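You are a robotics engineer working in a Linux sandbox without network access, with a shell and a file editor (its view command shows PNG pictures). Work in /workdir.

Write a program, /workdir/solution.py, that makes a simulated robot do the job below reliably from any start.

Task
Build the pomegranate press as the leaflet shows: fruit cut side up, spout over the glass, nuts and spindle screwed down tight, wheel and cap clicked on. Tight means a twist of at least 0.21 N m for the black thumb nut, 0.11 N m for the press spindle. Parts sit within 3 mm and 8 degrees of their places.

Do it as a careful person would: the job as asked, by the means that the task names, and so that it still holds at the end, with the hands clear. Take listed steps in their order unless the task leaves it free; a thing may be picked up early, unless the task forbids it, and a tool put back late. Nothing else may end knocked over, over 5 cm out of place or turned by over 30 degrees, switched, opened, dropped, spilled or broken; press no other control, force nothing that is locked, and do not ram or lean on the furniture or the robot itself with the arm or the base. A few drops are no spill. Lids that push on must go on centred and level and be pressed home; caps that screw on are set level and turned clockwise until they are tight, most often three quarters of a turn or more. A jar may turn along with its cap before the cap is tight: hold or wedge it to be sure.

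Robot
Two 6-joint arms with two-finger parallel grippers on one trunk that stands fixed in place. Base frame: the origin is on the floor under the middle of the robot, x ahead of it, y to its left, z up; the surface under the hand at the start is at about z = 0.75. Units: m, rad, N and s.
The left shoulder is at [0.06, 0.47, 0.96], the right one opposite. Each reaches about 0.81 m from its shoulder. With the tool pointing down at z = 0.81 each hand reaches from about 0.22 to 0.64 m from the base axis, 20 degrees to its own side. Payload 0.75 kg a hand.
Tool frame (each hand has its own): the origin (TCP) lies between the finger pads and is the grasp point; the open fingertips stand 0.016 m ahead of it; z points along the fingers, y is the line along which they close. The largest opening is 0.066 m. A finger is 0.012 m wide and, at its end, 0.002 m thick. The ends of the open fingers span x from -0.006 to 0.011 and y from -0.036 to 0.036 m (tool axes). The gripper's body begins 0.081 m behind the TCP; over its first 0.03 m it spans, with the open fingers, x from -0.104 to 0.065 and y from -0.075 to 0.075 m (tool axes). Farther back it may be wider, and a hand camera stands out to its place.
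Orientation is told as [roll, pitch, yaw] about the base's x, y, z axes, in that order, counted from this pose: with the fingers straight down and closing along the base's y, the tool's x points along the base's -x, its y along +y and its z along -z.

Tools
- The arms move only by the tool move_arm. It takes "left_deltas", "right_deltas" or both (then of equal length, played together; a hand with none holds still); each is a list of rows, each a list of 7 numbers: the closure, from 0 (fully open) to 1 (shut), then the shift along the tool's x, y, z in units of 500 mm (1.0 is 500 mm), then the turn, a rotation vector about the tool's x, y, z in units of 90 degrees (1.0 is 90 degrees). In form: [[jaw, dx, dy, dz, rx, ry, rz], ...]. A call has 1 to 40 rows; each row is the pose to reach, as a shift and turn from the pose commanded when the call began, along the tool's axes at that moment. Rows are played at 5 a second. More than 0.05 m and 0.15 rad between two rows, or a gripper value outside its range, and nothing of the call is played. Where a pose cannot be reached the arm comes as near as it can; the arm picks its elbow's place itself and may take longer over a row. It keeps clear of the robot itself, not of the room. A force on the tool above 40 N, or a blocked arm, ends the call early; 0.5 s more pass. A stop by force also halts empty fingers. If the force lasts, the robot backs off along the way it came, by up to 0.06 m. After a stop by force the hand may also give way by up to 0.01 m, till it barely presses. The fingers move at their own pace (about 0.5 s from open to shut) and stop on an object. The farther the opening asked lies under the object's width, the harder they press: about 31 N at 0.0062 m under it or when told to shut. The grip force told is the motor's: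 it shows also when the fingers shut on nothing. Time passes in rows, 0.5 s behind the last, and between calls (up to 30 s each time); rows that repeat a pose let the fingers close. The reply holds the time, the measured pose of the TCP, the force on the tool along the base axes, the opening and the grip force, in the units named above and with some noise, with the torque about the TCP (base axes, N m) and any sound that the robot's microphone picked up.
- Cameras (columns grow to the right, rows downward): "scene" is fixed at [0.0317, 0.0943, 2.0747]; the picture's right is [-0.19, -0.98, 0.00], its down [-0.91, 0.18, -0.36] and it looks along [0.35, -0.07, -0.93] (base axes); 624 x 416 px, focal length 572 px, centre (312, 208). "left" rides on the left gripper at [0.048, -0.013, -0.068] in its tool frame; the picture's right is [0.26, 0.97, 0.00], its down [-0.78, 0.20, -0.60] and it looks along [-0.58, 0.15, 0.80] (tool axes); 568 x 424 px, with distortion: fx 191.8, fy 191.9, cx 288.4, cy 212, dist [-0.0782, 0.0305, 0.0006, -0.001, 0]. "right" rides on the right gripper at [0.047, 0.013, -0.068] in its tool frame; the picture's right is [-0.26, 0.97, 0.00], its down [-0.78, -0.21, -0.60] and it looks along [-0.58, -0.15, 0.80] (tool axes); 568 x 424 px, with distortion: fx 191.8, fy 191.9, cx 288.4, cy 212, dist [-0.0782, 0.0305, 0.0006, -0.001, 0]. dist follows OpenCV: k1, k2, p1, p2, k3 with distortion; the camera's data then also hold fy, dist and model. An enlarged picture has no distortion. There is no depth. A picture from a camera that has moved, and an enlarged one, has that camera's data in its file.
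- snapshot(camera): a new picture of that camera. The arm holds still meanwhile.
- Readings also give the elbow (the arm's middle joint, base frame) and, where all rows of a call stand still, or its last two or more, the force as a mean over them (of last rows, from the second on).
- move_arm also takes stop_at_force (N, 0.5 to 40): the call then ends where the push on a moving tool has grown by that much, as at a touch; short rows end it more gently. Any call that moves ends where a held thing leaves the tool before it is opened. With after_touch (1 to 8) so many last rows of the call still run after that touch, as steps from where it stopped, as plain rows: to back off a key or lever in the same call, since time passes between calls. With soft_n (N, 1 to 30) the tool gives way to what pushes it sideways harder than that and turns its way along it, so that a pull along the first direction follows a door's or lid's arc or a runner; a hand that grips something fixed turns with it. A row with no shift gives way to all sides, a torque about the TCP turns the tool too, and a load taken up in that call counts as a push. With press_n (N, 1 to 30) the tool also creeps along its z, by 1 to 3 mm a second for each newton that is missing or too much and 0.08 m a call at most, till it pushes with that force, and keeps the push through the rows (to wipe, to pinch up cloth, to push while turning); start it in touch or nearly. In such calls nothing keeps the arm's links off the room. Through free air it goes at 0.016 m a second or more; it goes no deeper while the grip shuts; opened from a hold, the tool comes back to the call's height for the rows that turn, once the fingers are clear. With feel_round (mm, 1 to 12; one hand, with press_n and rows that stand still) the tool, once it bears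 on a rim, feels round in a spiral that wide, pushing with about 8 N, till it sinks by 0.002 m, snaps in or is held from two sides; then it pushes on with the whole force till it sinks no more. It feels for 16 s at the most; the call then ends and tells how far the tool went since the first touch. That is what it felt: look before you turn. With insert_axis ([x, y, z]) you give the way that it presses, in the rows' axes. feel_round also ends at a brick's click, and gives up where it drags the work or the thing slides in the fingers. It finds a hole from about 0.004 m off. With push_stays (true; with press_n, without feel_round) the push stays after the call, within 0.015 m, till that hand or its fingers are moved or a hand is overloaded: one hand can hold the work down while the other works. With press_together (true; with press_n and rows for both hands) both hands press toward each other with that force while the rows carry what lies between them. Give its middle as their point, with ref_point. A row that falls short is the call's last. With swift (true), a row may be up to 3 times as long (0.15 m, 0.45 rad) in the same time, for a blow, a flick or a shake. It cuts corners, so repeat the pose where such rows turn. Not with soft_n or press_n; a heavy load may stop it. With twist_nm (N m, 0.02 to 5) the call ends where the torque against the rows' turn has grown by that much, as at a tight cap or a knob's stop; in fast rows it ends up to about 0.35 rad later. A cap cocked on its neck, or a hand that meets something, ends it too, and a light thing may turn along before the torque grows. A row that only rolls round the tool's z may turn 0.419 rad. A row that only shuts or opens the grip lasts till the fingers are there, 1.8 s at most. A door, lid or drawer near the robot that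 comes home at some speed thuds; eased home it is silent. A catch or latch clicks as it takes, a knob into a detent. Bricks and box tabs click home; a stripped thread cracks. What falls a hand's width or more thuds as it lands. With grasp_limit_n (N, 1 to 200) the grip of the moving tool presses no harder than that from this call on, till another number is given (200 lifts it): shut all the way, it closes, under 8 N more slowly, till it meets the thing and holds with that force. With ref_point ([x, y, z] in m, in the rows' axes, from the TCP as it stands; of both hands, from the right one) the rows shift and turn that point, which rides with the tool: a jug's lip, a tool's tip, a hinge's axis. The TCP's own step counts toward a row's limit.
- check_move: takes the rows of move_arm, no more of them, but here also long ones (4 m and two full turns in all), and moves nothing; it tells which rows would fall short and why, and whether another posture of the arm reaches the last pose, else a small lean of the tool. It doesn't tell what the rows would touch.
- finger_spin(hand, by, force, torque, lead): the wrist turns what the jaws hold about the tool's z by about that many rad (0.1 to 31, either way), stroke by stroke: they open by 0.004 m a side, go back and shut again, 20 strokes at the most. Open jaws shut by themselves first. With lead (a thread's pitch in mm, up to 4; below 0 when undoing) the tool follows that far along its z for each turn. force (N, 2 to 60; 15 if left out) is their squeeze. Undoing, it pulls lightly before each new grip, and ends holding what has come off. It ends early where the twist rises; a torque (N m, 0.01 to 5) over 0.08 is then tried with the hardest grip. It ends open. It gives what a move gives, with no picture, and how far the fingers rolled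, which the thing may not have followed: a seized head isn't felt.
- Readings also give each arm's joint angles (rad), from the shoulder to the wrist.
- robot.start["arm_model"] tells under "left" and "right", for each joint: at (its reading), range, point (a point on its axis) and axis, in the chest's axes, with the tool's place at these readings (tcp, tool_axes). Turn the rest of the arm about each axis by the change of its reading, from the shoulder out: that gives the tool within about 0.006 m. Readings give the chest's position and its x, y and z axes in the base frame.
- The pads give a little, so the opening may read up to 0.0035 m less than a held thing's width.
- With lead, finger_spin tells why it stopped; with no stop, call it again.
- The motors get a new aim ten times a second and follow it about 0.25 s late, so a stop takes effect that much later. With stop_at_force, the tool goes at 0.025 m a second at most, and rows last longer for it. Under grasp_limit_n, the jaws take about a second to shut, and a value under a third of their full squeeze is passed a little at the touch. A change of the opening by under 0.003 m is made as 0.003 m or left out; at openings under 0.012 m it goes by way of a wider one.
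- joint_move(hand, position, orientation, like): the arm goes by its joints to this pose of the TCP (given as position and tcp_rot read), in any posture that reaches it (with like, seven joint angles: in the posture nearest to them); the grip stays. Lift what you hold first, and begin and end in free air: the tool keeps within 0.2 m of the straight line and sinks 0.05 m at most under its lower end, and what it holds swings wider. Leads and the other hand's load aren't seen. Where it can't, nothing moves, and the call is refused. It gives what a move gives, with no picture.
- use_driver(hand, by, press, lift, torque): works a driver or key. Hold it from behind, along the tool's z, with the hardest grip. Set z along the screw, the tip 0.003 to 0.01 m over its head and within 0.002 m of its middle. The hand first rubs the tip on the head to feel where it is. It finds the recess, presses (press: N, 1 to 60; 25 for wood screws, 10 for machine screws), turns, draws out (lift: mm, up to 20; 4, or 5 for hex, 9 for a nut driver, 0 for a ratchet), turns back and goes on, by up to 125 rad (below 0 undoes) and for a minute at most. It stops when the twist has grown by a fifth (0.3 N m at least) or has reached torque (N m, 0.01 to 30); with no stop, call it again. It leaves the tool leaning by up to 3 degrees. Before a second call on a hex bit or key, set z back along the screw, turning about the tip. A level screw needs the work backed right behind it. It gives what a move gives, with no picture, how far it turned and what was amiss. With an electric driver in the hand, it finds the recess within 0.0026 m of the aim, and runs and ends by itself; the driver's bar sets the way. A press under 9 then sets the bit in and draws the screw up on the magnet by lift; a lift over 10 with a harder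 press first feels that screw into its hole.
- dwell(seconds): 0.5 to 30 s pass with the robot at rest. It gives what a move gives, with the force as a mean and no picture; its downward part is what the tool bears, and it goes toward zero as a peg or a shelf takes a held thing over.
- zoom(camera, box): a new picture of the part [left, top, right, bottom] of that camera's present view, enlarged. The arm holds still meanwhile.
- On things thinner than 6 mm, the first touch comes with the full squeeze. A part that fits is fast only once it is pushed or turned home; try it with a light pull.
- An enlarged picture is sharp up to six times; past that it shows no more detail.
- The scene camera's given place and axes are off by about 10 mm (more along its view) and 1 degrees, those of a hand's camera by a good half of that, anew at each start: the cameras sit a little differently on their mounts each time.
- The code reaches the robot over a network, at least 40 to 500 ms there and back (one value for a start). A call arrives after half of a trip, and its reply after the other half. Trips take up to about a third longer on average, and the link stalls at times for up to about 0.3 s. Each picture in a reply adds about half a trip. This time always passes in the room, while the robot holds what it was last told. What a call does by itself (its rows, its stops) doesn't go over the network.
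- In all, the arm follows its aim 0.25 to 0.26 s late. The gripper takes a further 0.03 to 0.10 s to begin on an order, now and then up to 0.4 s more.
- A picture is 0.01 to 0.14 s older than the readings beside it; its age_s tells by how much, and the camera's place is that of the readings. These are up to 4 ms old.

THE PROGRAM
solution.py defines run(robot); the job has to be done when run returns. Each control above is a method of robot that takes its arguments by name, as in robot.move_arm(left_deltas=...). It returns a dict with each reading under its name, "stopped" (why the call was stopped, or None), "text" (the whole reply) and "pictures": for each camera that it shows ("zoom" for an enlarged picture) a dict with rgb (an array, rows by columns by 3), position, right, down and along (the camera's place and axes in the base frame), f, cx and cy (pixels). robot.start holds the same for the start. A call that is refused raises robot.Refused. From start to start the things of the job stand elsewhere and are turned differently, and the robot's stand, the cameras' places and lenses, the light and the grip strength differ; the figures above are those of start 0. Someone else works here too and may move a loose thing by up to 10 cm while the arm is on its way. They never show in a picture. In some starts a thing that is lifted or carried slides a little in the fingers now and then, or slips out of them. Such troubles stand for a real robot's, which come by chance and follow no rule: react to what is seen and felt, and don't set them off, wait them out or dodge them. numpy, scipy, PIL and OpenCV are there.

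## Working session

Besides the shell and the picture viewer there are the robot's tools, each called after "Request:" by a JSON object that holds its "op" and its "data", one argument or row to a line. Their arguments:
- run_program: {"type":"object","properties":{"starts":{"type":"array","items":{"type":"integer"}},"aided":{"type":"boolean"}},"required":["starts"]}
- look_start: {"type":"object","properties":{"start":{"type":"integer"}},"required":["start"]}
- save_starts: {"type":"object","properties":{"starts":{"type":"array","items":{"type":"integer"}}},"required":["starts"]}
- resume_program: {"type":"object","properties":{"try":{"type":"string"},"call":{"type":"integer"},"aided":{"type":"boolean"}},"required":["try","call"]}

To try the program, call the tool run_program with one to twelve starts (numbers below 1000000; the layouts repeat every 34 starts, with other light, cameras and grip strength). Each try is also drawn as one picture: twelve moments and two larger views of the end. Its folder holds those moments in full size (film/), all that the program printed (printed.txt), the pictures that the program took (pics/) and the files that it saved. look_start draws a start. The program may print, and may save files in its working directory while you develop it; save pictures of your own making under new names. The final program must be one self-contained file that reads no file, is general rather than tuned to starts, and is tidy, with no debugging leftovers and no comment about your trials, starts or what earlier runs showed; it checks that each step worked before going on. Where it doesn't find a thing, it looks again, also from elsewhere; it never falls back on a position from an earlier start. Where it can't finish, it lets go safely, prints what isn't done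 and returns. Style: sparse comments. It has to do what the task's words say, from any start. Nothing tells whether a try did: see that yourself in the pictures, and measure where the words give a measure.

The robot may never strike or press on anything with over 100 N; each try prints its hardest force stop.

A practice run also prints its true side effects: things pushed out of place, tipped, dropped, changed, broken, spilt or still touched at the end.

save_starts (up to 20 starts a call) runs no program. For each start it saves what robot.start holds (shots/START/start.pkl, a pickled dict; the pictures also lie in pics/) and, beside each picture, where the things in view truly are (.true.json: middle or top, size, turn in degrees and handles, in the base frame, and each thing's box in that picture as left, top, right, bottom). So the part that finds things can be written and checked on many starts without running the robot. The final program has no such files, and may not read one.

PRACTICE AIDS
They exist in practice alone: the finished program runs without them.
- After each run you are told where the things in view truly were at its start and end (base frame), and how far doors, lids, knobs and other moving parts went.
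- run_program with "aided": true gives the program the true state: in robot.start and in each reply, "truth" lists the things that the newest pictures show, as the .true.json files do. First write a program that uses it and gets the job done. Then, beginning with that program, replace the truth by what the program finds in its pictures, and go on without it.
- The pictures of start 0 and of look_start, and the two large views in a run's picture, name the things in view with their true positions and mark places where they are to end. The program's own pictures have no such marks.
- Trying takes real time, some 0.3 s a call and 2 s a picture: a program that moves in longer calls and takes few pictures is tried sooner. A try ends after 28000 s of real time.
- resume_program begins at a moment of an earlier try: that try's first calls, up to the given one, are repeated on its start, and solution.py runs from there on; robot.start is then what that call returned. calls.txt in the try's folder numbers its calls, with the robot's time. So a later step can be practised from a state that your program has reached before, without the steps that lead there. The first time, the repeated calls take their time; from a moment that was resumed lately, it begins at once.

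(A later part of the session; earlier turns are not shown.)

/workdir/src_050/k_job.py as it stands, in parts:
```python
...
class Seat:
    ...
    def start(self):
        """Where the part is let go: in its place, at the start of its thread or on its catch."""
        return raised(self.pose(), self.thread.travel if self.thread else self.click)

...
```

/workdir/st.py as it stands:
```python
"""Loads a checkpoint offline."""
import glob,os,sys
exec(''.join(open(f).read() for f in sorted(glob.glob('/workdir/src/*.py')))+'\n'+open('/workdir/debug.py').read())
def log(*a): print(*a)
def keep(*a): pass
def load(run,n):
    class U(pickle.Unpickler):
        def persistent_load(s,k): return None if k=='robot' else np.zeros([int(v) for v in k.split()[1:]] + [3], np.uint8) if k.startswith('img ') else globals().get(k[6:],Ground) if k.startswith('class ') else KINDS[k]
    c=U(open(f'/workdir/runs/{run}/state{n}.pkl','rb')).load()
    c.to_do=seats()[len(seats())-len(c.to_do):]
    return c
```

```bash
cd /workdir && cat src/c_models.py src/d_vision.py
```

```text
# ---------------------------------------------------------------- the things

def rounded_plate(x, y, z, fillet):
    levels = ((0, fillet), (0.3 * fillet, 0.3 * fillet), (fillet, 0))
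    solids = [Hull([corner for a, b in levels for corner in itertools.product(
        (x[0] + a, x[1] - a), (y[0] + a, y[1] - a), (z[0] + b, z[1] - b))], sharp=False)]
    for (low, high), across, axis in ((x, y, 0), (y, x, 1)):
        profile = [(0, low + fillet), (fillet, low + fillet), (fillet, high - fillet), (0, high - fillet)]
        for side, level in itertools.product((across[0] + fillet, across[1] - fillet), (z[0] + fillet, z[1] - fillet)):
            at, R = ((0, side, level), ry(90 * DEG)) if axis == 0 else ((side, 0, level), rx(-90 * DEG))
            solids.append(Lathe(profile, at, R, faint=range(4)))
    return solids


@functools.lru_cache(64)
def fingers(opening, pad=0.0):
    """Both fingers in the tool's frame; with a pad they are enlarged, to mask what they hide."""
    half, solids = opening / MM / 2, []
    for side in (-1, 1):
        tip = [(x, side * (half + y), 15.5 + pad) for x in (-1.6 - pad, 8.4 + pad) for y in (-pad, 1.8 + pad)]
        foot = [(x, side * (half + y), -40) for x in (-22 - pad, 18.9 + pad) for y in (5.5 - pad, 26.4 + pad)]
        solids.append(Hull(tip + foot))
        solids.append(box((-30, 27), (side * (half + 5), side * (half + 28)), (-62, -40), sharp=False))
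    return Shape(*solids)


def finger_windows(opening):
    corners = ((2, 1.6, -1.8), (-11.8, 5.4, -40), (9.4, 5.4, -40))
    return [Hull([(x, side * (opening / MM / 2 + y + depth), z) for x, y, z in corners for depth in (0, 3)]) for side in (-1, 1)]


ROD_X, RING_Y = 72.1, -83.4
TAB = np.array([(x, y, z) for x, z in ((46.8, 72), (51.6, 72), (51.6, 79), (49.6, 79), (46.8, 76)) for y in (-6, 6)])
BASE = Shape(
    *rounded_plate((-94.9, 94.9), (-112.8, 55.4), (3.2, 15.8), 3.9),
    Lathe([(0, 15.8), (35.9, 15.8), (27.9, 23.9), (27.9, 66), (52, 66), (52, 72), (0, 72)]),
    Lathe([(21.3, 15.8), (24.8, 15.8), (24.8, 19.9), (21.3, 19.9)], (0, RING_Y, 0)),
    *[Lathe([(0, 15.8), (3.9, 15.8), (3.9, 191), (2.8, 192.2), (0, 192.2)], (x, 0, 0)) for x in (-ROD_X, ROD_X)],
    *[Hull(TAB @ rz(a * DEG).T) for a in (45, 135, 225, 315)])
RACK = Shape(box((-99.7, 99.7), (-51.8, 51.8), (0, 9.8)),
             Lathe([(6.8, 10), (13, 10), (13, 33.4), (12.4, 34), (6.8, 34)], (55.3, 0.4, 0), faint=(0,)))
RACK_SEATS = {"washer": [(-60, -28, 18), (0, -28, 18)], "column": [(-75, 25.5, 10), (-20, 25.5, 10)]}
HOLDER = (55.3, 0.4, 10)


def post(radius, low, high, x=0.0, y=0.0, wall=0.0):
    """An obstacle is a row of: middle, half sizes, corner radius, wall (0 if solid), bottom and top."""
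    return np.array([x, y, 0, 0, radius, wall, low, high]) * MM


def block(x, y, low, high):
    return np.array([np.mean(x), np.mean(y), (x[1] - x[0]) / 2, (y[1] - y[0]) / 2, 0, 0, low, high]) * MM


class Kind:
    """What a thing looks like, the room it takes and where it is gripped; lengths in mm.

    It is gripped `width` wide at the height `at`, on its axis or, by a wall, `aside` from it.
    `symmetry` is the turn after which it looks the same, 0 for a round thing; `marks` show how it is turned.
    """

    def __init__(self, shape, room, width=0, at=0, aside=0, spare=9, force=200, symmetry=0, marks=()):
        self.shape, self.room, self.force, self.symmetry = shape, np.array(room), force, symmetry
        self.marks = np.reshape(marks, (-1, 3)) * MM
        self.width, self.at, self.aside = width * MM, at * MM, aside * MM
        self.open, self.ajar = min(width + 2 * spare, 66) * MM, min(width + (5 if width > 50 else 9), 66) * MM
        self.top = self.room[:, 7].max()
        self.radius = (norm(np.abs(self.room[:, :2]) + self.room[:, 2:4]) + self.room[:, 4]).max()
        ring = np.array([heading(a) for a in np.arange(12) * math.tau / 12])[:, :2]
        self.skins = []
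        for x, y, hx, hy, r, _, low, high in self.room:
            plan = [(u, v) for u in np.linspace(-hx, hx, 2 + int(hx * 150)) for v in np.linspace(-hy, hy, 2 + int(hy * 150))]
            levels = np.linspace(low, high, 2 + int((high - low) * 60))
            self.skins.append(np.array([(x + u, y + v, z) for z in levels for u, v in (ring * r if r else plan)]))
        self.skin = np.vstack(self.skins)


def turned(profile, clear=False, **options):
    return Shape(Lathe(profile, **options), clear=clear)


KINDS = {
    "base": Kind(BASE, [block((-95, 95), (-113, 56), 0, 16), post(52, 16, 72), post(25, 16, 20, y=RING_Y),
                        post(5, 16, 192, -ROD_X), post(5, 16, 192, ROD_X),
                        *[post(6, 72, 79, x, y) for x in (-35, 35) for y in (-35, 35)]], symmetry=math.tau),
    "rack": Kind(RACK, [block((-100, 100), (-52, 52), 0, 10), post(13, 10, 34, 55.3),
                        *[post(5, 10, 21, x, y) for x, y, _ in RACK_SEATS["washer"]],
                        *[post(4, 10, 50, x, y) for x, y, _ in RACK_SEATS["column"]]], symmetry=math.tau),
    "glass": Kind(turned([(0, 0), (20, 0), (19.85, 41.3), (19, 42), (18.2, 41.3), (17, 7.3), (0, 7.3)], clear=True),
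                  [post(20, 0, 42)], 40, 31, force=15),
    "strainer": Kind(turned([(0, 0), (14, 0), (16.5, 12), (24.5, 12), (24.5, 15.3), (24.6, 21.4), (24, 22), (22, 22),
                             (21.4, 21.5), (21.4, 17), (16.7, 16), (16.2, 15.3), (15.6, 13.1), (13.1, 0.5), (0, 0.5)],
                            faint=(1, 2, 9), rough=(1,)),
                     [post(16.5, 0, 12), post(24.6, 12, 22)], 49, 18, force=20),
    "pan": Kind(Shape(Lathe([(0, 0), (45.5, 0), (46, 2.5), (46, 19.4), (45.5, 20), (43.6, 20), (43.1, 19.4), (43.1, 4),
                             (4.1, 4), (4.1, 8.6), (2.4, 10.1), (0, 10.1)], faint=(1, 7)),
                      box((-7.85, -5.6), (-80, -45.5), (4.7, 12)), box((5.6, 7.85), (-80, -45.5), (4.7, 12)),
                      box((-7.85, 7.85), (-80, -45.5), (3.1, 4.7))),
                [post(46, 0, 4), post(46, 0, 20, wall=3), post(4, 4, 10), block((-8, 8), (-80, -46), 3, 12)],
                3, 12, aside=44.5, spare=7, symmetry=math.tau, marks=[(0, -60, 12), (0, -80, 8)]),
    "disc": Kind(turned([(5, 0), (29, 0.5), (29, 8.5), (28.5, 9), (5.5, 9), (5, 8.5)]), [post(29, 0, 9)], 58, 7.5),
    "fruit": Kind(turned([(0, 0), (14, 0), (21, 4.2), (25.8, 10.7), (28, 18), (28.25, 27), (0, 27)], faint=(1, 2, 3, 4)),
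                  [post(22, 0, 8), post(28, 8, 27)], 56, 22, force=6),
    "basket": Kind(turned([(30.5, 0.3), (34, 0.4), (34, 49.4), (33.45, 50), (31, 50), (30.5, 49.4)]),
                   [post(34, 0, 50, wall=3.5)], 3.5, 44, aside=32.25, spare=7),
    "plate": Kind(turned([(0, 0), (29, 0.2), (29, 4.9), (28.1, 6), (9, 6), (9, 29.1), (8, 30), (0, 30)]),
                  [post(29, 0, 6), post(9, 6, 30)], 18, 20),
    "column": Kind(turned([(4.4, 0), (9.6, 0.5), (9.6, 139.3), (9, 140), (5.15, 140), (4.4, 139.2)], faint=(0,)),
                   [post(9.5, 0, 140)], 19, 120),
    "crossbar": Kind(Shape(box((-88, 88), (-13.85, 13.85), (0.2, 13.8)),
                           *[Lathe([(0, 13.8), (4.6, 13.8), (4.6, 13.81), (0, 13.81)], (x, 0, 0), faint=(1,)) for x in (-ROD_X, ROD_X)],
                           Lathe([(6.45, 13.8), (13, 13.8), (13, 25.4), (12.4, 26), (7.05, 26), (6.45, 25.4)], faint=(0,))),
                     [block((-88, 88), (-14, 14), 0, 14), post(13, 14, 26)], 26, 21.5, symmetry=math.pi,
                     marks=[(-ROD_X - 8, 0, 14), (ROD_X + 8, 0, 14)]),
    "washer": Kind(turned([(4.55, 0), (12, 0.45), (12, 3.4), (11.5, 4), (5.1, 4), (4.55, 3.4)], faint=(0,)),
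                   [post(12, 0, 4)], 24, 4.5, spare=6),
    "nut": Kind(turned([(4.3, 0), (9, 0), (9, 5.3), (16, 5.3), (16, 15.4), (15.4, 16), (4.9, 16), (4.3, 15.4)], faint=(0, 2)),
                [post(9, 0, 5), post(16.3, 5, 16)], 32, 11),
    "spindle": Kind(turned([(0, 0), (3.8, 0), (5.4, 3), (5.4, 38), (12.3, 38), (13, 38.7), (13, 53.3), (12.3, 54),
                            (3.95, 54), (3.95, 63.8), (2.8, 65), (0, 65)], faint=(2, 3, 4, 8)),
                    [post(6, 0, 38), post(13, 38, 54), post(4, 54, 65)], 26, 46),
    "wheel": Kind(turned([(0, 0), (9, 0), (9, 5), (29.35, 5), (29.35, 12.9), (27.3, 15), (23.2, 15), (21.2, 13), (5, 13), (5, 18.8),
                          (4, 20), (0, 20)], faint=(1, 2)),
                  [post(9, 0, 5), post(29.4, 5, 15), post(5, 15, 20)], 58, 10.5),
    "cap": Kind(turned([(0, 0), (10.4, 0.3), (10.45, 11.9), (7.4, 15), (0, 15)]), [post(10.6, 0, 15)], 21, 8),
}
LOADED_RACK = Shape(*RACK.solids, *[Lathe(KINDS[name].shape.solids[0].profile / MM, at, faint=(0,))
                                    for name, seats in RACK_SEATS.items() for at in seats])


class Thing:
    """A thing whose pose is kept in the room's frame or in that of its parent: another thing or an arm."""

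    def __init__(self, name, T=None):
        self.name, self.kind, self.pose = name, KINDS[name], T
        self.parent = self.seat = None

    @property
    def T(self):
        return self.pose if self.parent is None else self.parent.T @ self.pose

    @T.setter
    def T(self, T):
        self.pose = T if self.parent is None else inv(self.parent.T) @ T

    @property
    def holder(self):
        return None if self.parent is None or isinstance(self.parent, Thing) else self.parent

    def mount(self, parent, pose=None):
        T = self.T
        self.parent, self.pose = parent, pose
        if pose is None:
            self.T = T

    def askew(self):
        """By how much a thing that is not round is turned on its parent."""
        return math.remainder(yaw_of(self.pose), self.kind.symmetry) if self.kind.symmetry else 0.0

    def lose(self, why="is not where it was"):
        self.pose = self.parent = None
        raise Trouble(f"the {self.name} {why}")

    def obstacles(self, T=None):
        """The thing's obstacle rows in the room, each followed by the cosine and sine of its turn."""
        T, rows = self.T if T is None else T, []
        for x, y, hx, hy, r, wall, low, high in self.kind.room:
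            ends, yaw = apply(T, [(x, y, low), (x, y, high)]), yaw_of(T)
            if tilt_of(T) > 8 * DEG:
                run = ends[1] - ends[0]
                girth = r + math.hypot(hx, hy)
                slope = girth * math.sin(tilt_of(T))
                hx, hy, r, wall, yaw = norm(run[:2]) / 2 + girth * abs(T[2, 2]), girth, 0, 0, math.atan2(run[1], run[0])
                ends[:, 2] = ends[:, 2].min() - slope, ends[:, 2].max() + slope
            rows.append([*ends.mean(0)[:2], hx, hy, r, wall, *ends[:, 2], math.cos(yaw), math.sin(yaw)])
        return np.array(rows)


# ---------------------------------------------------------------- fitting shapes to pictures

class View:
    """An undistorted picture, the pose of its camera and the colour gradients in it."""

    def __init__(self, picture, T):
        self.rgb, self.T, self.f = np.asarray(picture["rgb"])[..., :3], T, picture["f"]
        self.centre = np.array([picture["cx"], picture["cy"]]) - 0.5
        self.size = np.array(self.rgb.shape[1::-1])
        self.smooth = cv2.GaussianBlur(self.rgb.astype(np.float32), (0, 0), 1.0)
        self.gx, self.gy = gradients(self.smooth)
        self.grain = max(1.0, 2.5 * float(np.median(np.sqrt((self.gx ** 2 + self.gy ** 2).sum(2)))))
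        self.maps = {}

    @property
    def eye(self):
        return self.T[:3, 3]

    def halved(self):
        cx, cy = (self.centre + 0.5) / 2
        rgb = cv2.resize(self.rgb, None, fx=0.5, fy=0.5, interpolation=cv2.INTER_AREA)
        return View({"rgb": rgb, "f": self.f / 2, "cx": cx, "cy": cy}, self.T)

    def pixels(self, points):
        local = apply(inv(self.T), points)
        return local[..., :2] / np.maximum(local[..., 2:], 1e-3) * self.f + self.centre

    def steeliness(self, blur):
        """For each pixel: 1 on bright metal, -1 on warm colours like the table's, 0 on dark grey."""
        r, g, b = np.moveaxis(np.log(cv2.GaussianBlur(self.smooth, (0, 0), blur) + 4), 2, 0)
        wood = (r - b > 0.35) & (r - g < 0.5)
        warmth, light = (np.median((r - b)[wood]), np.median(g[wood])) if wood.mean() > 0.02 else (0.7, np.median(g))
        grey = np.clip((warmth - r + b - 0.1) / 0.4, 0, 1)
        return np.float32(grey * np.clip((g - light + 0.9) / 0.4, 0, 1) - 1 + grey)

    def ray(self, pixel):
        return unit(self.T[:3, :3] @ np.r_[(pixel - self.centre) / self.f, 1])

    def inside(self, pixels, margin=3):
        return ((pixels >= margin) & (pixels < self.size - 1 - margin)).all(-1)

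    def linearise(self, points, tangents):
        """Pixels, edge normals, and how far each edge moves along its normal when its point moves."""
        local = apply(inv(self.T), points)
        slope = local[:, :2] / local[:, 2:]
        along = tangents @ self.T[:3, :3]
        along = unit(along[:, :2] - slope * along[:, 2:])
        normals = np.c_[-along[:, 1], along[:, 0]]
        gain = np.c_[normals, -(normals * slope).sum(1)] * self.f / local[:, 2:]
        return slope * self.f + self.centre, normals, gain @ self.T[:3, :3].T

    def nearest_edges(self, pixels, normals, width):
        """Distance along each normal to the likeliest edge, and how well that edge supports the point."""
        steps = np.arange(-int(2.5 * width) - 2, int(2.5 * width) + 3)
        along = np.c_[normals[:, 1], -normals[:, 0]]
        gx = gy = 0
        for slide in (-2, 0, 2):
            at = ((pixels + slide * along)[:, None] + steps[:, None] * normals[:, None]).astype(np.float32)
            gx = gx + cv2.remap(self.gx, at, None, cv2.INTER_LINEAR) / 3
            gy = gy + cv2.remap(self.gy, at, None, cv2.INTER_LINEAR) / 3
        nx, ny = normals[:, 0, None, None], normals[:, 1, None, None]
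        across, askew = norm(gx * nx + gy * ny), norm(gx * ny - gy * nx)[:, 1:-1]
        before, peak, after = across[:, :-2], across[:, 1:-1], across[:, 2:]
        place = steps[1:-1] + np.clip(0.5 * (after - before) / np.maximum(2 * peak - before - after, 1e-6), -1, 1)
        support = peak ** 2 / (peak ** 2 + self.grain ** 2 + (3 * askew) ** 2) * ((peak >= before) & (peak > after))
        support *= np.exp(-0.5 * (place / width) ** 2)
        best = np.arange(len(pixels)), support.argmax(1)
        return place[best], support[best]

    def edge_maps(self, shrink):
        """For each of twelve directions, how much each pixel of the shrunk picture lies on such an edge."""
        if shrink not in self.maps:
            small = cv2.resize(self.smooth, None, fx=1 / shrink, fy=1 / shrink, interpolation=cv2.INTER_AREA)
            self.maps[shrink] = oriented_edges(small)
        return self.maps[shrink]


def gradients(image):
    return cv2.Sobel(image, cv2.CV_32F, 1, 0, scale=0.125), cv2.Sobel(image, cv2.CV_32F, 0, 1, scale=0.125)


def oriented_edges(image):
    gx, gy = gradients(image)
    xx, yy, xy = (gx * gx).sum(2), (gy * gy).sum(2), (gx * gy).sum(2)
    grain = max(1.0, 9 * float(np.median(xx + yy)))
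    maps = []
    for a in np.arange(12) * math.pi / 12:
        c, s = math.cos(a), math.sin(a)
        across = np.maximum(c * c * xx + s * s * yy + 2 * c * s * xy, 0)
        crest = across / (cv2.dilate(across, np.ones((3, 3))) + 1e-6)
        strength = across / (across + grain + 6 * np.maximum(xx + yy - across, 0)) * np.sqrt(crest)
        maps.append(strength - 0.6 * cv2.blur(strength, (9, 9)))
    return maps


def outline(view, shape, T, blockers=(), spacing=7.0, margin=3):
    """The points of a shape's edges that the view shows, and their tangents, in the shape's frame."""
    eye = apply(inv(T), view.eye)
    depth = max((apply(T, shape.middle) - view.eye) @ view.T[:3, 2], 0.04)
    points, tangents = shape.edges(eye, spacing * depth / view.f)
    outer = apply(T, points)
    keep = view.inside(view.pixels(outer), margin) & ((outer - view.eye) @ view.T[:3, 2] > 0.02)
    keep &= np.abs((unit(points - eye) * tangents).sum(1)) < 0.96
    points, tangents = points[keep], tangents[keep]
    for other, pose in [(shape, T), *blockers]:
        keep = ~other.hides(apply(inv(pose) @ T, points), apply(inv(pose), view.eye))
        points, tangents = points[keep], tangents[keep]
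    return points, tangents


class Fit:
    """A pose, the share of its outline found in the pictures, and what the pictures tell about it."""

    def __init__(self, T, score=0.0, count=0, info=np.zeros((6, 6)), pull=np.zeros(6), surprise=0.0):
        self.T, self.score, self.count, self.info, self.pull, self.surprise = T, score, count, info, pull, surprise

    @property
    def merit(self):
        return self.score - 0.002 * self.surprise


def refine(sights, shape, prior, doubt, T, widths=(4, 3, 2, 2, 1.3, 1, 1)):
    """Pulls a shape's pose onto the edges in the sights, which are pairs of a view and what may block it."""
    u = np.linalg.lstsq(doubt, offset(prior, T), rcond=1e-6)[0]
    for k, width in enumerate(widths):
        T = nudged(prior, doubt @ u)
        if k % 4 == 0:
            outlines = [outline(view, shape, T, blockers) for view, blockers in sights]
        info, pull, supports = np.zeros((6, 6)), np.zeros(6), []
        for (view, _), (points, tangents) in zip(sights, outlines):
            if len(points) < 8:
                continue
            outer = apply(T, points)
            pixels, normals, gain = view.linearise(outer, tangents @ T[:3, :3].T)
            gap, support = view.nearest_edges(pixels, normals, width)
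            J = np.c_[gain, np.cross(outer - T[:3, 3], gain)]
            weight = support / max(1.0, support.sum() / 40) / (0.7 * width) ** 2
            info += J.T @ (J * weight[:, None])
            pull += J.T @ (gap * weight)
            supports.append(support)
        if not supports:
            return Fit(T)
        step = np.linalg.solve(doubt.T @ info @ doubt + np.eye(len(u)), doubt.T @ pull - u)
        u = u + step
    supports = np.concatenate(supports)
    return Fit(nudged(prior, doubt @ u), supports.mean(), len(supports), info, pull - info @ doubt @ step, u @ u)


def guesses(view, blockers, shape, prior, doubt, count):
    """Slides the outline over the picture, for a spread of poses, and returns the poses that match best."""
    points, tangents = outline(view, shape, prior, blockers, 10)
    if len(points) < 8:
        return []
    outer = apply(prior, points)
    base = view.pixels(outer)
    flow = np.stack([view.pixels(apply(nudged(prior, d * 0.01), points)) - base for d in doubt.T], -1) * 100
    slide = flow.mean(0)
    warp = (flow - slide).reshape(-1, flow.shape[2])
    _, sizes, modes = np.linalg.svd(warp / math.sqrt(len(points)), full_matrices=False)
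    reach = 3 * norm(slide).max()
    shrink = int(np.clip(max(reach / 25, sizes[0] / 2), 2, 4))
    span = int(min(reach, 260) / shrink) + 2
    maps = [cv2.copyMakeBorder(m, *[2 * span] * 4, cv2.BORDER_CONSTANT, value=0.1) for m in view.edge_maps(shrink)]
    counts = np.minimum((2.2 * sizes[:3] / (1.3 * shrink)).astype(int), (6, 2, 1)[:len(sizes)])
    grid = np.stack(np.mgrid[-span:span + 1, -span:span + 1][::-1], -1) * shrink
    steer = slide.T @ np.linalg.inv(slide @ slide.T + np.eye(2))
    found = []
    for index in itertools.product(*[range(-n, n + 1) for n in counts]):
        u = (np.array(index) * 2.2 / (counts + 0.5)) @ modes[:len(counts)]
        u = u - steer @ (slide @ u)
        T = nudged(prior, doubt @ u)
        pixels, normals, _ = view.linearise(apply(T, points), tangents @ T[:3, :3].T)
        pixels = np.clip(pixels, -shrink * (span - 1), view.size + shrink * (span - 3))
        bins = np.round(np.arctan2(normals[:, 1], normals[:, 0]) / math.pi * 12).astype(int) % 12
        total = np.zeros(grid.shape[:2], np.float32)
        for (x, y), b in zip(np.round((pixels + 0.5) / shrink - 0.5).astype(int) + span, bins):
            total += maps[b][y:y + 2 * span + 1, x:x + 2 * span + 1]
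        trials = u + grid @ steer.T
        total = total / len(points) - 0.002 * (trials ** 2).sum(-1)
        peaks = np.argwhere(total == maximum_filter(total, 5))
        for y, x in peaks[np.argsort(-total[tuple(peaks.T)])[:count]]:
            found.append((total[y, x], nudged(prior, doubt @ trials[y, x])))
    return [T for _, T in sorted(found, key=lambda item: -item[0])[:count]]


def locate(sights, shape, prior, doubt, count=4):
    """Finds a shape near its prior pose; doubt is the square root of that pose's covariance."""
    starts = [prior] + [T for view, blockers in sights for T in guesses(view, blockers, shape, prior, doubt, count)]
    best = max((refine(sights, shape, prior, doubt, T) for T in starts), key=lambda fit: fit.merit)
    return refine(sights, shape, prior, doubt, best.T, (1.5, 1, 1))


def locate_in_depth(sights, shape, prior, doubt, steps):
    """Like locate, from starts that lie so many mm nearer to the camera."""
    nearer = unit(sights[0][0].eye - prior[:3, 3])
    return max((locate(sights, shape, shifted(prior, d * MM * nearer), doubt) for d in steps), key=lambda fit: fit.score)


def locate_widely(view, blockers, shape, prior, doubt, levels=2):
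    """Like locate, but also tries what is found in coarser pictures."""
    fits = [locate([(view, blockers)], shape, prior, doubt, 8)]
    if levels:
        rough = locate_widely(view.halved(), blockers, shape, prior, doubt, levels - 1).T
        starts = [rough] + guesses(view, blockers, shape, rough, doubt / 4, 4)
        fits += [refine([(view, blockers)], shape, prior, doubt, T) for T in starts]
    return max(fits, key=lambda fit: fit.merit)


def lying(point, yaw, slope, kind):
    """The pose of a long thing whose grip is at the point, its top end toward yaw and raised by the slope."""
    return frame(point, rz(yaw) @ ry(math.pi / 2 - slope)) @ frame((0, 0, -kind.at))


def match_metal(sights, kind, centre, sigma, rounds=9):
    """Lays a turned metal thing's silhouette on images of steeliness. Its place is: grip point, yaw and slope."""
    inner, outer = [], []
    for *_, radius, _, low, high in kind.room:
        for z in np.arange(low + MM, high, 2 * MM):
            inner += [(z, u * (radius - 2 * MM)) for u in np.linspace(-1, 1, int(radius / MM / 2.5) + 1)]
            outer += [(z, side * (radius + 1.5 * MM)) for side in (-1, 1)]
        outer += [(z, side * (radius - 4 * MM)) for z in (low - 2.5 * MM, high + 2.5 * MM) for side in (-1, 1)] * 2
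    along, across = np.array(inner + outer).T - [[kind.at], [0]]
    weights = np.r_[np.full(len(inner), 0.5 / len(inner)), np.full(len(outer), -0.5 / len(outer))]
    random, mean, cover = np.random.default_rng(0), np.array(centre, float), np.diag(np.square(sigma))
    for _ in range(rounds):
        trials = random.multivariate_normal(mean, cover, 1500)
        yaw, slope = trials[:, 3:].T
        axis = np.c_[np.cos(yaw) * np.cos(slope), np.sin(yaw) * np.cos(slope), np.sin(slope)]
        scores = 0
        for view, image in sights:
            side = unit(np.cross(axis, trials[:, :3] - view.eye))
            pixels = view.pixels(trials[:, None, :3] + along[:, None] * axis[:, None] + across[:, None] * side[:, None])
            scores = scores + cv2.remap(image, np.float32(pixels), None, cv2.INTER_LINEAR) @ weights / len(sights)
        best = np.argsort(0.004 * np.square((trials - centre) / sigma).sum(1) - scores)[:40]
        if np.ptp(trials[best, 3]) > 2:
            best = best[abs(wrap(trials[best, 3] - trials[best[0], 3])) < 0.6]
            trials[best, 3] = trials[best[0], 3] + wrap(trials[best, 3] - trials[best[0], 3])
        mean = trials[best].mean(0)
        scatter = trials[best] - mean
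        cover = 1.5 * scatter.T @ scatter / len(best) + 0.05 * cover
    return Fit(lying(mean[:3], *mean[3:], kind), float(scores[best[0]]))
```

```bash
cd /workdir && cat debug.py ed.py vw.py S L; cat t.py | head -40
```

```text
import pickle, time, os, sys, traceback
np.set_printoptions(precision=1, suppress=True, linewidth=200)
_LOG = []
def log(*a):
    with open('log.txt', 'a') as f: print(*a, file=f)
def mmdeg(d): return np.round(np.array(d) / np.repeat([MM, DEG], 3)[:len(d)], 1)
_N = [0]; _TRUE = {}; _LAST = ['']
def keep(view, items, tag):
    img = view.rgb.copy()
    for (shape, T), col in zip(items, itertools.cycle([(0, 255, 0), (0, 255, 255), (255, 0, 255), (255, 255, 0)])):
        p, _ = outline(view, shape, T, (), 5)
        for u in np.round(view.pixels(apply(T, p))).astype(int): img[u[1], u[0]] = col
    os.makedirs('k', exist_ok=True); _N[0] += 1
    cv2.imwrite(f'k/{_N[0]:03d}_{tag}.jpg', img[::-1, ::-1, ::-1], [cv2.IMWRITE_JPEG_QUALITY, 88])
    pickle.dump(dict(jpg=cv2.imencode('.jpg', view.rgb, [cv2.IMWRITE_JPEG_QUALITY, 93, cv2.IMWRITE_JPEG_SAMPLING_FACTOR, cv2.IMWRITE_JPEG_SAMPLING_FACTOR_444])[1], f=view.f, cx=view.centre[0] + .5, cy=view.centre[1] + .5, T=view.T, poses=[T for _, T in items]), open(f'k/{_N[0]:03d}_{tag}.pkl', 'wb'))
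    log(f'  [k {_N[0]}]')
def said(reply):
    return ' | '.join(l for l in reply['text'].split('\n') if 'out of reach' in l or l and not l.startswith(('left', 'right', 'chest', 'time', 'truth', 'The picture')))[:300]
class Counted:
    def __init__(s, robot, n=0): s.r, s.n, s.start, s.Refused, s.truth = robot, n, robot.start, robot.Refused, None
    def __getattr__(s, k):
        f = getattr(s.r, k)
        def call(**a):
            s.n += 1
            r = f(**a); s.truth = r.get('truth') or s.truth
            if r.get('truth'):
                T = r['truth']; T = T['things'] if isinstance(T, dict) else T
                _TRUE.update({x['name']: x for x in T})
            return r
        return call
class _P(pickle.Pickler):
    def persistent_id(s, o):
        if isinstance(o, Counted): return 'robot'
        if isinstance(o, np.ndarray) and o.dtype == np.uint8 and o.ndim == 3: return 'img %d %d' % o.shape[:2]
        if isinstance(o, Kind): return [k for k in KINDS if KINDS[k] is o][0]
        if isinstance(o, type) and o.__name__ in globals() and globals()[o.__name__] is o and o.__module__ == Thing.__module__: return 'class ' + o.__name__
def checkpoint(cell):
    log(f'=== checkpoint {cell.robot.n} cpu {time.process_time():.0f} next {cell.to_do[0].name if cell.to_do else None}')
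    trace(cell)
    g = cell.ground and cell.ground.maps
    if cell.ground: cell.ground.maps = g.astype(np.float16)
    with open(f'state{cell.robot.n}.pkl', 'wb') as f: _P(f).dump(cell)
    if cell.ground: cell.ground.maps = g
def restore(path, robot):
    class U(pickle.Unpickler):
        def persistent_load(s, k): return robot if k == 'robot' else np.zeros([int(v) for v in k.split()[1:]] + [3], np.uint8) if k.startswith('img ') else None if k == 'none' else globals().get(k[6:], Ground) if k.startswith('class ') else KINDS[k]
    return U(open(path, 'rb')).load()
def begin(robot):
    if robot.start['time_s'] > 1:
        def when(run_, n): return float(open(f'/workdir/runs/{run_}/calls.txt').read().split('\n' + n + ' ')[1].split()[0])
        run_, n = min((l.split() for l in open('/workdir/resume.txt') if l.strip()), key=lambda l: abs(when(*l) - robot.start['time_s']))
        c = restore(f'/workdir/runs/{run_}/state{n}.pkl', Counted(robot, int(n)))
        old, all_ = c.to_do, seats()
        c.done, c.to_do = all_[:len(all_) - len(old)], all_[len(all_) - len(old):]
        for t in c.things:
            if t.seat is not None:
                was, t.seat = t.seat, [x for x in all_ if x.name == t.seat.name and norm(x.at - t.seat.at) < 0.01][0]
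                if getattr(was, 'part', getattr(was, 'started', None)) is t: t.seat.part = t
        for a in c.arms: a.__dict__.setdefault('clicked', False)
        if c.to_do[0].name == 'cap': c.named('wheel')[0].pose[2, 3] = 0.198
        return c
    return Builder(Counted(robot))
def show(c, tag, *watch):
    T = c.robot.truth or []
    T = T['things'] if isinstance(T, dict) else T
    log(tag, [(x['name'][-8:], x['centre'], x.get('yaw'), x.get('tilt')) for x in T if any(k in x['name'] for k in watch)])
def truly(c, thing):
    try: return _truly(c, thing)
    except Exception as e: return 'TRUE? ' + repr(e)
def _truly(c, thing):
    T = c.robot.truth or []
    T = T['things'] if isinstance(T, dict) else T
    key = {'plate': 'press plate', 'pan': 'juice pan', 'fruit': 'pomegranate half'}.get(thing.name, thing.name)
    b = [x for x in T if 'press base' in x['name']]; m = [x for x in T if key in x['name']]
    if not b or not m: return ''
    x = min(m, key=lambda x: norm(np.array(x['centre']) - thing.T[:3, 3]))
    B = frame(b[0]['centre'], rz(b[0]['yaw'] * DEG)) @ frame((0, 0.0285, -0.096))
    p = apply(inv(B), np.array(x['centre']) + (rz(x['yaw'] * DEG) @ (0, 0.017, 0) if thing.name == 'pan' else 0)) * 1e3
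    return f"TRUE {p[:2]} foot {x['foot_top_z'][0] * 1e3 - 750:.0f} tilt {x['tilt']} yaw {(x['yaw'] - b[0]['yaw'] + 180) % 360 - 180}"
def probe(c, arm, tag):
    if not c.robot.truth: return
    c.robot.zoom(camera=arm.side, box=[70, 50, 498, 374])
    t = arm.held; P = inv(c.base.T) @ t.T
    log(f"  probe {tag} {t.name} thought {apply(P, (0, 0, t.kind.top / 2))[:2] * 1e3} foot {P[2, 3] * 1e3:.1f} {truly(c, t)} F {arm.force}")
def trace(c):
    b = [x for n, x in _TRUE.items() if 'press base' in n]
    if not b: return
    B = frame(b[0]['centre'], rz(b[0]['yaw'] * DEG)) @ frame((0, 0.0285, -0.096)); out = []
    for n, x in _TRUE.items():
        for key in ('glass', 'strainer', 'juice pan', 'disc', 'pomegranate half', 'basket', 'press plate', 'crossbar'):
            if key in n and 'yaw' in x:
                p = apply(inv(B), np.array(x['centre']) + (rz(x['yaw'] * DEG) @ (0, 0.017, 0) if 'pan' in key else 0))[:2] * 1e3 - (0, RING_Y * (key in ('glass', 'strainer')))
                if norm(p) < 15: out.append(f"{key.split()[-1][:2]} {p[0]:.0f},{p[1]:.0f}" + (f" y{(x['yaw'] - b[0]['yaw'] + 180) % 360 - 180:.0f}" if 'pan' in key else '') + (f" t{x['tilt']}" if x['tilt'] > 1 else ''))
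    log('TRACE', ' | '.join(sorted(out)))
def moved(arm, count, free, before, lag, part, aim):
    with open('moves.txt', 'a') as f: print(arm.sign, count, int(free), int(arm.held is not None), *np.round(np.r_[before, lag, part[-1], aim, arm.q, arm.band(arm.q), part[max(-6, -count)]], 5), file=f)
def sub(p,*pairs):
    p='/workdir/src/'+p if not p.startswith('/') else p
    s=open(p).read()
    for a,b in zip(pairs[::2],pairs[1::2]):
        assert s.count(a)==1,(p,a,s.count(a))
        s=s.replace(a,b)
    open(p,'w').write(s)
def cut(p,a,b,new):
    """replace from marker a up to (not including) marker b"""
    p='/workdir/src/'+p
    s=open(p).read(); assert s.count(a)==1,(p,a,s.count(a))
    i=s.index(a); j=len(s) if b is None else s.index(b,i+1)
    open(p,'w').write(s[:i]+new+s[j:])
exec(open('/workdir/st.py').read())
def view_of(path):
    d=pickle.load(open(path,'rb')); d['rgb']=cv2.imdecode(d['jpg'],1)
    v=View(d,d['T']); v.poses=d['poses']; return v
#!/bin/bash
# S prefix: one summary per start
for d in $(ls -d /workdir/runs/$1_start* | sort -V); do
echo "== $(basename $d) $(grep -E 'FINISHED|ENDED' $d/log.txt | cut -c1-230) $(grep '=== check' $d/log.txt | tail -1 | cut -c15-) felt $(grep -c 'press 3 ' $d/log.txt) tries $(grep -c 'vantage' $d/log.txt)"
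awk '/=== checkpoint/{n=$3; nx=$7} /^TROUBLE/{print "   after " n " (" nx "): " substr($0,9,110)}' $d/log.txt | head -${2:-9}
done
#!/bin/bash
# L run [n]: short log
grep -v '\[k' /workdir/runs/$1/log.txt | grep -v '^    [lr]' | tail -${2:-60} | cut -c1-200
exec(open('vw.py').read())
np.set_printoptions(precision=3)
print([j['range'] for j in pickle.load(open('shots/0/start.pkl','rb'))['arm_model']['left']['joints']])
c=load('050_start68',295); t=c.named('disc')[0]; print(t.T[:3,3],c.base.T[:3,3]); T0=t.T.copy()
for s in (0,.6,.8,.9,1):
    t.T=shifted(T0,s*np.array([.079,.028,0])); S=c.source(t); a=c.arms[0]
    print(s,[(k,round(float(min(S.price(a,grip_pose(t.kind,az*DEG,k*DEG,1,0)) for az in range(0,360,5))),1)) for k in (-72,-65,-60,-55,-50,-41,41,50,55,60,65)])
```

```bash
cd /workdir && export OMP_NUM_THREADS=1 OPENBLAS_NUM_THREADS=1; python - <<'E'
import pickle
m=pickle.load(open('shots/0/start.pkl','rb'))['arm_model']['left']
print(type(m), m.keys() if isinstance(m,dict) else '')
for k,v in m.items(): print(k, str(v)[:900])
E
sed -i '3d' t.py; python t.py; grep -n "JOINT_LOW\|JOINT_HIGH" src/*.py | cut -c1-140; cat st.py
```

```text
<class 'dict'> dict_keys(['at', 'range', 'point', 'axis', 'slides', 'tcp', 'tool_axes'])
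at [0.96307, 0.54576, 0.0, 0.98, 0.0, 1.63345, 0.95627]
range [[-3.05433, 3.05433], [-1.81514, 1.22173], [0.0, 0.0], [0.03491, 3.10669], [-3.05433, 3.05433], [-1.8326, 2.19911], [-3.05433, 3.05433]]
point [[0.06, 0.47, -0.0481], [0.06, 0.47, 0.0], [0.06, 0.47, 0.0], [0.178, 0.3004, 0.2255], [0.2921, 0.1363, 0.2345], [0.3491, 0.0543, 0.239], [0.348, 0.0559, 0.1343]]
axis [[0.0, 0.0, -1.0], [0.821, 0.571, 0.0], [0.0, 0.0, 0.0], [0.821, 0.571, 0.0], [-0.5704, 0.8201, -0.045], [0.821, 0.571, 0.0], [0.0101, -0.0145, 0.9998]]
slides [False, False, False, False, False, False, False]
tcp [0.3472, 0.0572, 0.0393]
tool_axes [[-0.9999, 0.0059, 0.0094], [0.006, 0.9999, 0.0145], [-0.0093, 0.0145, -0.9999]]
[0.731 0.267 0.75 ] [ 0.376 -0.028  0.751]
0 [(-72, inf), (-65, inf), (-60, inf), (-55, inf), (-50, inf), (-41, 1.5), (41, 1.9), (50, 3.4), (55, inf), (60, inf), (65, inf)]
0.6 [(-72, inf), (-65, inf), (-60, inf), (-55, inf), (-50, inf), (-41, inf), (41, inf), (50, inf), (55, inf), (60, inf), (65, inf)]
0.8 [(-72, inf), (-65, inf), (-60, inf), (-55, inf), (-50, inf), (-41, inf), (41, inf), (50, inf), (55, inf), (60, inf), (65, inf)]
0.9 [(-72, inf), (-65, inf), (-60, inf), (-55, inf), (-50, inf), (-41, inf), (41, inf), (50, inf), (55, inf), (60, inf), (65, inf)]
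1 [(-72, inf), (-65, inf), (-60, inf), (-55, inf), (-50, inf), (-41, inf), (41, inf), (50, inf), (55, inf), (60, inf), (65, inf)]
src/e_arm.py:7:JOINT_LOW = np.array([-3.0, -1.78, 0.1, -3.0, -1.8, -3.0])
src/e_arm.py:8:JOINT_HIGH = np.array([3.0, 1.2, 3.05, 3.0, 2.16, 3.0])
src/e_arm.py:93:        return q if bent and (q > JOINT_LOW).all() and (q < JOINT_HIGH).all() else None
src/f_plan.py:152:    ends = np.minimum(q - JOINT_LOW, JOINT_HIGH - q)[[0, 1, 3, 4, 5]]
"""Loads a checkpoint offline."""
import glob,os,sys
exec(''.join(open(f).read() for f in sorted(glob.glob('/workdir/src/*.py')))+'\n'+open('/workdir/debug.py').read())
def log(*a): print(*a)
def keep(*a): pass
def load(run,n):
    class U(pickle.Unpickler):
        def persistent_load(s,k): return None if k=='robot' else np.zeros([int(v) for v in k.split()[1:]] + [3], np.uint8) if k.startswith('img ') else globals().get(k[6:],Ground) if k.startswith('class ') else KINDS[k]
    c=U(open(f'/workdir/runs/{run}/state{n}.pkl','rb')).load()
    c.to_do=seats()[len(seats())-len(c.to_do):]
    return c
```

```bash
cd /workdir && cat src/j1_drag.py; sed -n 1,132p src/a_geom.py | grep -A3 "^def \(lies\|level\|spread\|tilt_of\|yaw_of\)"
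```

```text
# ---------------------------------------------------------------- pulling the base within reach

ROD_GRIP = np.array([3, 0, 0]) * MM


def backed_off(G):
    """A pose of the tool on a rod, drawn back along the fingers till they are clear of it."""
    return G @ frame((0, 0, -min(0.038 / max(norm(G[:2, 2]), 0.01), (0.22 - G[2, 3]) / -G[2, 2])))


def between(A, B, share):
    return nudged(A, offset(A, B) * share)


class Mover(Handler):
    """Clears the way and slides the base to where a hand can stand upright over its screws."""

    def loose_parts(self):
        return [t for t in self.things if t.name in PARTS and t.T is not None and t.parent is None]

    def headroom(self, T):
        """How much reach is to spare for turning the spindle and both nuts with an upright hand."""
        spare = []
        for x, height in ((0, 0.252), (-ROD_X * MM, 0.225), (ROD_X * MM, 0.225)):
            wrist = apply(T, (x, 0, height + TOOL_LENGTH))
            spare.append(max(0.599 - norm(wrist - arm.shoulder) for arm in self.arms))
        return min(spare)

    def sweep(self, goal):
        rows = np.array([self.base.obstacles(between(self.base.T, goal, s))[0] for s in np.linspace(0, 1, 12)])
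        rows[:, 6:8] = 0, 2
        return rows

    def in_the_way(self, goal, margin=0.012):
        """The things that the base would come close to; it may leave from beside one."""
        rows, found = self.sweep(goal), []
        for thing in self.things:
            if thing is not self.base and thing.parent is None and thing.T is not None:
                skin = apply(thing.T, thing.kind.skin)
                if distances(skin, rows, floor=False).min() < margin:
                    gaps = np.array([distances(skin, row[None], floor=False).min() for row in rows])
                    least = max(gaps[0], 0) - 1 * MM + 0.15 * norm(rows[:, :2] - rows[0, :2])
                    found += [thing] if (gaps < np.minimum(least, margin))[1:].any() else []
        return found

    def press_before(self, thing, T):
        """The obstacles of the press at this pose when a part's turn comes; the tall ones with a margin."""
        earlier = seats()[:PARTS.index(thing.name) + PARTS.count(thing.name) - 1]
        rows = np.vstack([self.base.obstacles(T)] + [Thing(seat.name, T @ seat.pose()).obstacles() for seat in earlier])
        rows[rows[:, 7] > TABLE + 0.1, 4] += 7 * MM
        return rows

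    def shut_in(self, T, worse=1.5):
        """The parts that the press, built at this pose, would make so much harder to take."""
        def effort(thing, *press):
            source, best = Stances(thing, thing.T, self.rise_of(thing), np.vstack([self.clutter, self.rack.obstacles(), *press])), 10
            for hold, arm in itertools.product(holds(thing, thing.T), self.arms):
                if best > 2:
                    best = min([best] + [price for price, _ in source.options(arm, hold)])
            return best

        moved = self.in_the_way(T)
        efforts = {t: effort(t, self.press_before(t, T)) for t in self.loose_parts() if t not in moved}
        return [t for t, price in efforts.items() if price > worse and price > effort(t) + worse]

    def choose_stand(self):
        """Where the press is to be built, and the parts that it would shut in there."""
        options, now, tried = [], yaw_of(self.base.T), []
        for x, y in itertools.product(np.arange(0.33, 0.52, 0.008), np.arange(-0.2, 0.28, 0.008)):
            T = frame((x, y, TABLE), rz(now - math.remainder(now, math.pi / 2)))
            spare = self.headroom(T)
            if spare > 2 * MM and self.ground(apply(T, self.base.kind.skins[0]))[0].min() > 3 * MM:
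                moved = self.in_the_way(T)
                if self.rack not in moved:
                    options.append((len(moved) + 25 * abs(y) + 8 * x + 3 * math.exp(-spare / 0.004), T))
        for price, T in sorted(options, key=lambda option: option[0]):
            if all(norm(offset(T, other)) > 0.025 and price < total for total, other, _ in tried):
                parts = self.shut_in(T)
                tried.append((price + 2 * len(parts), T, parts))
        if not tried:
            raise Trouble("there is no room for the base within reach")
        return min(tried, key=lambda option: option[0])[1:]

    def put_aside(self, thing, stand, zone=None):
        """Takes a thing out of a zone, to where the press on its stand leaves it in reach; tells whether it found a place."""
        source, options = self.source(thing), []
        obstacles = np.vstack([self.obstacles(thing), self.press_before(thing, stand)])
        for spot in self.spots(thing, thing.T[:3, 3], zone):
            ways = carries(self.arms, source, Stances(thing, spot, 0.02, obstacles))
            options += [(way.price + 6 * norm(spot[:2, 3] - thing.T[:2, 3]), way, spot) for way in ways[:1]]
        if options:
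            _, way, spot = min(options, key=lambda option: option[0])
            self.move_over(way, thing, spot)
        return bool(options)

    def clear_round(self, thing):
        """Takes away the nearest of the loose parts that crowd a thing; tells whether there was one."""
        zone = np.array([[*thing.T[:2, 3], 0, 0, thing.kind.radius + 0.05, 0, 0, 2, 1, 0]])
        gaps = {t: distances(apply(t.T, t.kind.skin), zone, False).min() for t in self.loose_parts() if t is not thing}
        return any(self.put_aside(t, self.base.T, zone) for t in sorted(gaps, key=gaps.get) if gaps[t] < 0)

    def fetch_forward(self):
        """Takes out a part that the growing press is about to wall in; tells whether there was one."""
        return any(self.put_aside(thing, self.base.T) for thing in self.shut_in(self.base.T, 4.5))

    def rod_grips(self, arm, x, goal):
        """Poses of the tool on a rod, in the base's frame, with the jaws closing along the pull."""
        poses, others, options = [between(self.base.T, goal, s) for s in (0, 0.33, 0.67, 1)], self.obstacles(self.base), []
        pull = unit(apply(goal, (x, 0, 0)) - apply(self.base.T, (x, 0, 0))) @ poses[1][:3, :3]
        for height, ahead, tilt, azimuth in itertools.product((0.1, 0.125, 0.15, 0.165), (0, 7 * MM), TILTS, np.arange(24) * math.tau / 24):
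            G, price, q = hand_pose((x, 0, height), azimuth, tilt, ROD_GRIP + ahead * UP), 0, None
            askew = 1 - (G[:3, 1] @ pull) ** 2
            stations = [(T, G) for T in poses] + [(T, backed_off(G)) for T in (poses[0], goal)]
            for T, pose in stations if askew < 0.6 else ():
                q = arm.readings(T @ pose, q)
                gap = 0 if q is None else clearance(arm, q, np.vstack([others, self.base.obstacles(T)]), 0.036)
                if gap < 6 * MM:
                    break
                price = max(price, strain(q) + 4 * math.exp(-gap / 0.008))
                if T is goal and pose is not G:
                    options.append((price + 25 * height + 150 * ahead + 0.3 * abs(tilt) + 8 * askew, G))
        return sorted(options, key=lambda option: option[0])[:70]

    def plan_drag(self, stand):
        """A pose on the way to the stand, as far as may be, and the grips by which the base gets there."""
        def apart(A, B):
            a, b = (apply(G, HAND_BALLS[:, :3]) for G in (A, B))
            return (norm(a[:, None] - b) - HAND_BALLS[:, 3:] - HAND_BALLS[:, 3]).min() > 0.012

        for share in (1, 0.6, 0.3):
            goal = between(self.base.T, stand, share)
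            grips = [[self.rod_grips(arm, arm.sign * x * MM, goal) for arm in self.arms] for x in (-ROD_X, ROD_X)]
            pairs = [(p + r, A, B) for both in grips for (p, A), (r, B) in itertools.product(*both) if apart(A, B)]
            if pairs:
                return goal, dict(zip(self.arms, min(pairs, key=lambda pair: pair[0])[1:]))
        raise Trouble("the hands cannot reach the rods of the base")

    def drag(self, goal, grips):
        log("drag", [(round(G[2, 3], 2), round(tilt_of(G @ frame(R=DOWN)) / DEG), round(abs(G[1, 1]), 2)) for G in grips.values()])  #DBG
        for arm, G in grips.items():
            self.travel(arm, self.above(arm, self.base.T @ backed_off(G), 0), alone=arm is self.arms[0])
            self.sight_press(arm, 5, 2)
            arm.set_jaw(0.036)
            arm.line(self.base.T @ backed_off(G))
            arm.line(self.base.T @ G)
            arm.settle(self.base.T @ G, within=1 * MM, slack=2 * MM, tries=3)
        for arm in self.arms:
            arm.set_jaw(0, 200)
        if all(3 * MM < arm.opening < 11 * MM for arm in self.arms):
            self.haul(goal)
        for arm in self.arms:
            arm.set_jaw(0.036)
            arm.relax()
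        for arm, G in grips.items():
            arm.line(arm.T @ inv(G) @ backed_off(G))
            arm.set_jaw(FULL_OPENING)
        self.park(self.arms[1])
        self.sight_press(self.arms[0], 8, 5)

    def haul(self, goal):
        """Moves both hands with the base in short pulls, leading each by what it trails, and reckons its pose from theirs."""
        start, aims, leads = self.base.T, [arm.T for arm in self.arms], np.zeros((2, 3))
        holds, way = [inv(start) @ T for T in aims], offset(start, goal)
        pulls = int(max(norm(way[:3]) / 0.025, norm(way[3:]) / 0.1)) + 1
        for share in np.r_[1:pulls + 1, pulls] / pulls:
            wanted = [between(start, goal, share) @ hold for hold in holds]
            origins, aims = aims, [shifted(T, lead) for T, lead in zip(wanted, leads)]
            paths = [[arm.readings(between(A, B, s), arm.q) for s in np.r_[1:7, 6] / 6] for arm, A, B in zip(self.arms, origins, aims)]
            if any(q is None for path in paths for q in path):
                return
            orders = [arm.rows(path) for arm, path in zip(self.arms, paths)]
            reply = self.robot.move_arm(left_deltas=orders[0][0], right_deltas=orders[1][0])
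            for arm, (_, aim), T, lead in zip(self.arms, orders, wanted, leads):
                arm.took(reply, aim)
                lead[:2] = np.clip(lead[:2] + 0.8 * (T - arm.T)[:2, 3], -0.02, 0.02)
            a, c, b, d = (apply(T, ROD_GRIP) for T in holds + [arm.T for arm in self.arms])
            turn = math.atan2((d - b)[1], (d - b)[0]) - math.atan2((c - a)[1], (c - a)[0])
            self.base.T = level(frame((b + d) / 2, rz(turn)) @ frame(-(a + c) / 2))
            log(f"  hauled {mmdeg(offset(between(start, goal, share), self.base.T))} leads {leads[:, :2].ravel() * 1e3} apart {norm((d - b)[:2]) * 1e3:.1f}")  #DBG
            if reply["stopped"]:
                return

    def bring_base_nearer(self):
        """Clears one thing away or, once the way is free, slides the base; tells whether that has gone all the way."""
        stand, shut_in = self.choose_stand()
        blocking = self.in_the_way(stand)
        log(f"stand {stand[:2, 3] * 1e3} way {[t.name for t in blocking]} shut {[t.name for t in shut_in]}")  #DBG
        if any(self.put_aside(thing, stand, self.sweep(stand)) for thing in blocking + shut_in):
            return False
        if blocking:
            raise Trouble(f"there is no place to put the {blocking[0].name} aside")
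        self.drag(*self.plan_drag(stand))
        return norm(offset(self.base.T, stand)[:2]) < 0.02
def yaw_of(T):
    return math.atan2(T[1, 0] - T[0, 1], T[0, 0] + T[1, 1])


def tilt_of(T):
    return math.acos(min(1.0, max(-1.0, T[2, 2])))


def lies(T):
    return tilt_of(T) > 25 * DEG


def level(T, height=TABLE):
    return frame((*T[:2, 3], height), rz(yaw_of(T)))


--
def spread(shift, turn, R=None):
    """Square root of a pose's covariance, from standard deviations in mm and degrees along R's axes."""
    L = np.diag(np.r_[np.ones(3) * shift * MM, np.ones(3) * turn * DEG])
    return L if R is None else np.kron(np.eye(2), R) @ L
```

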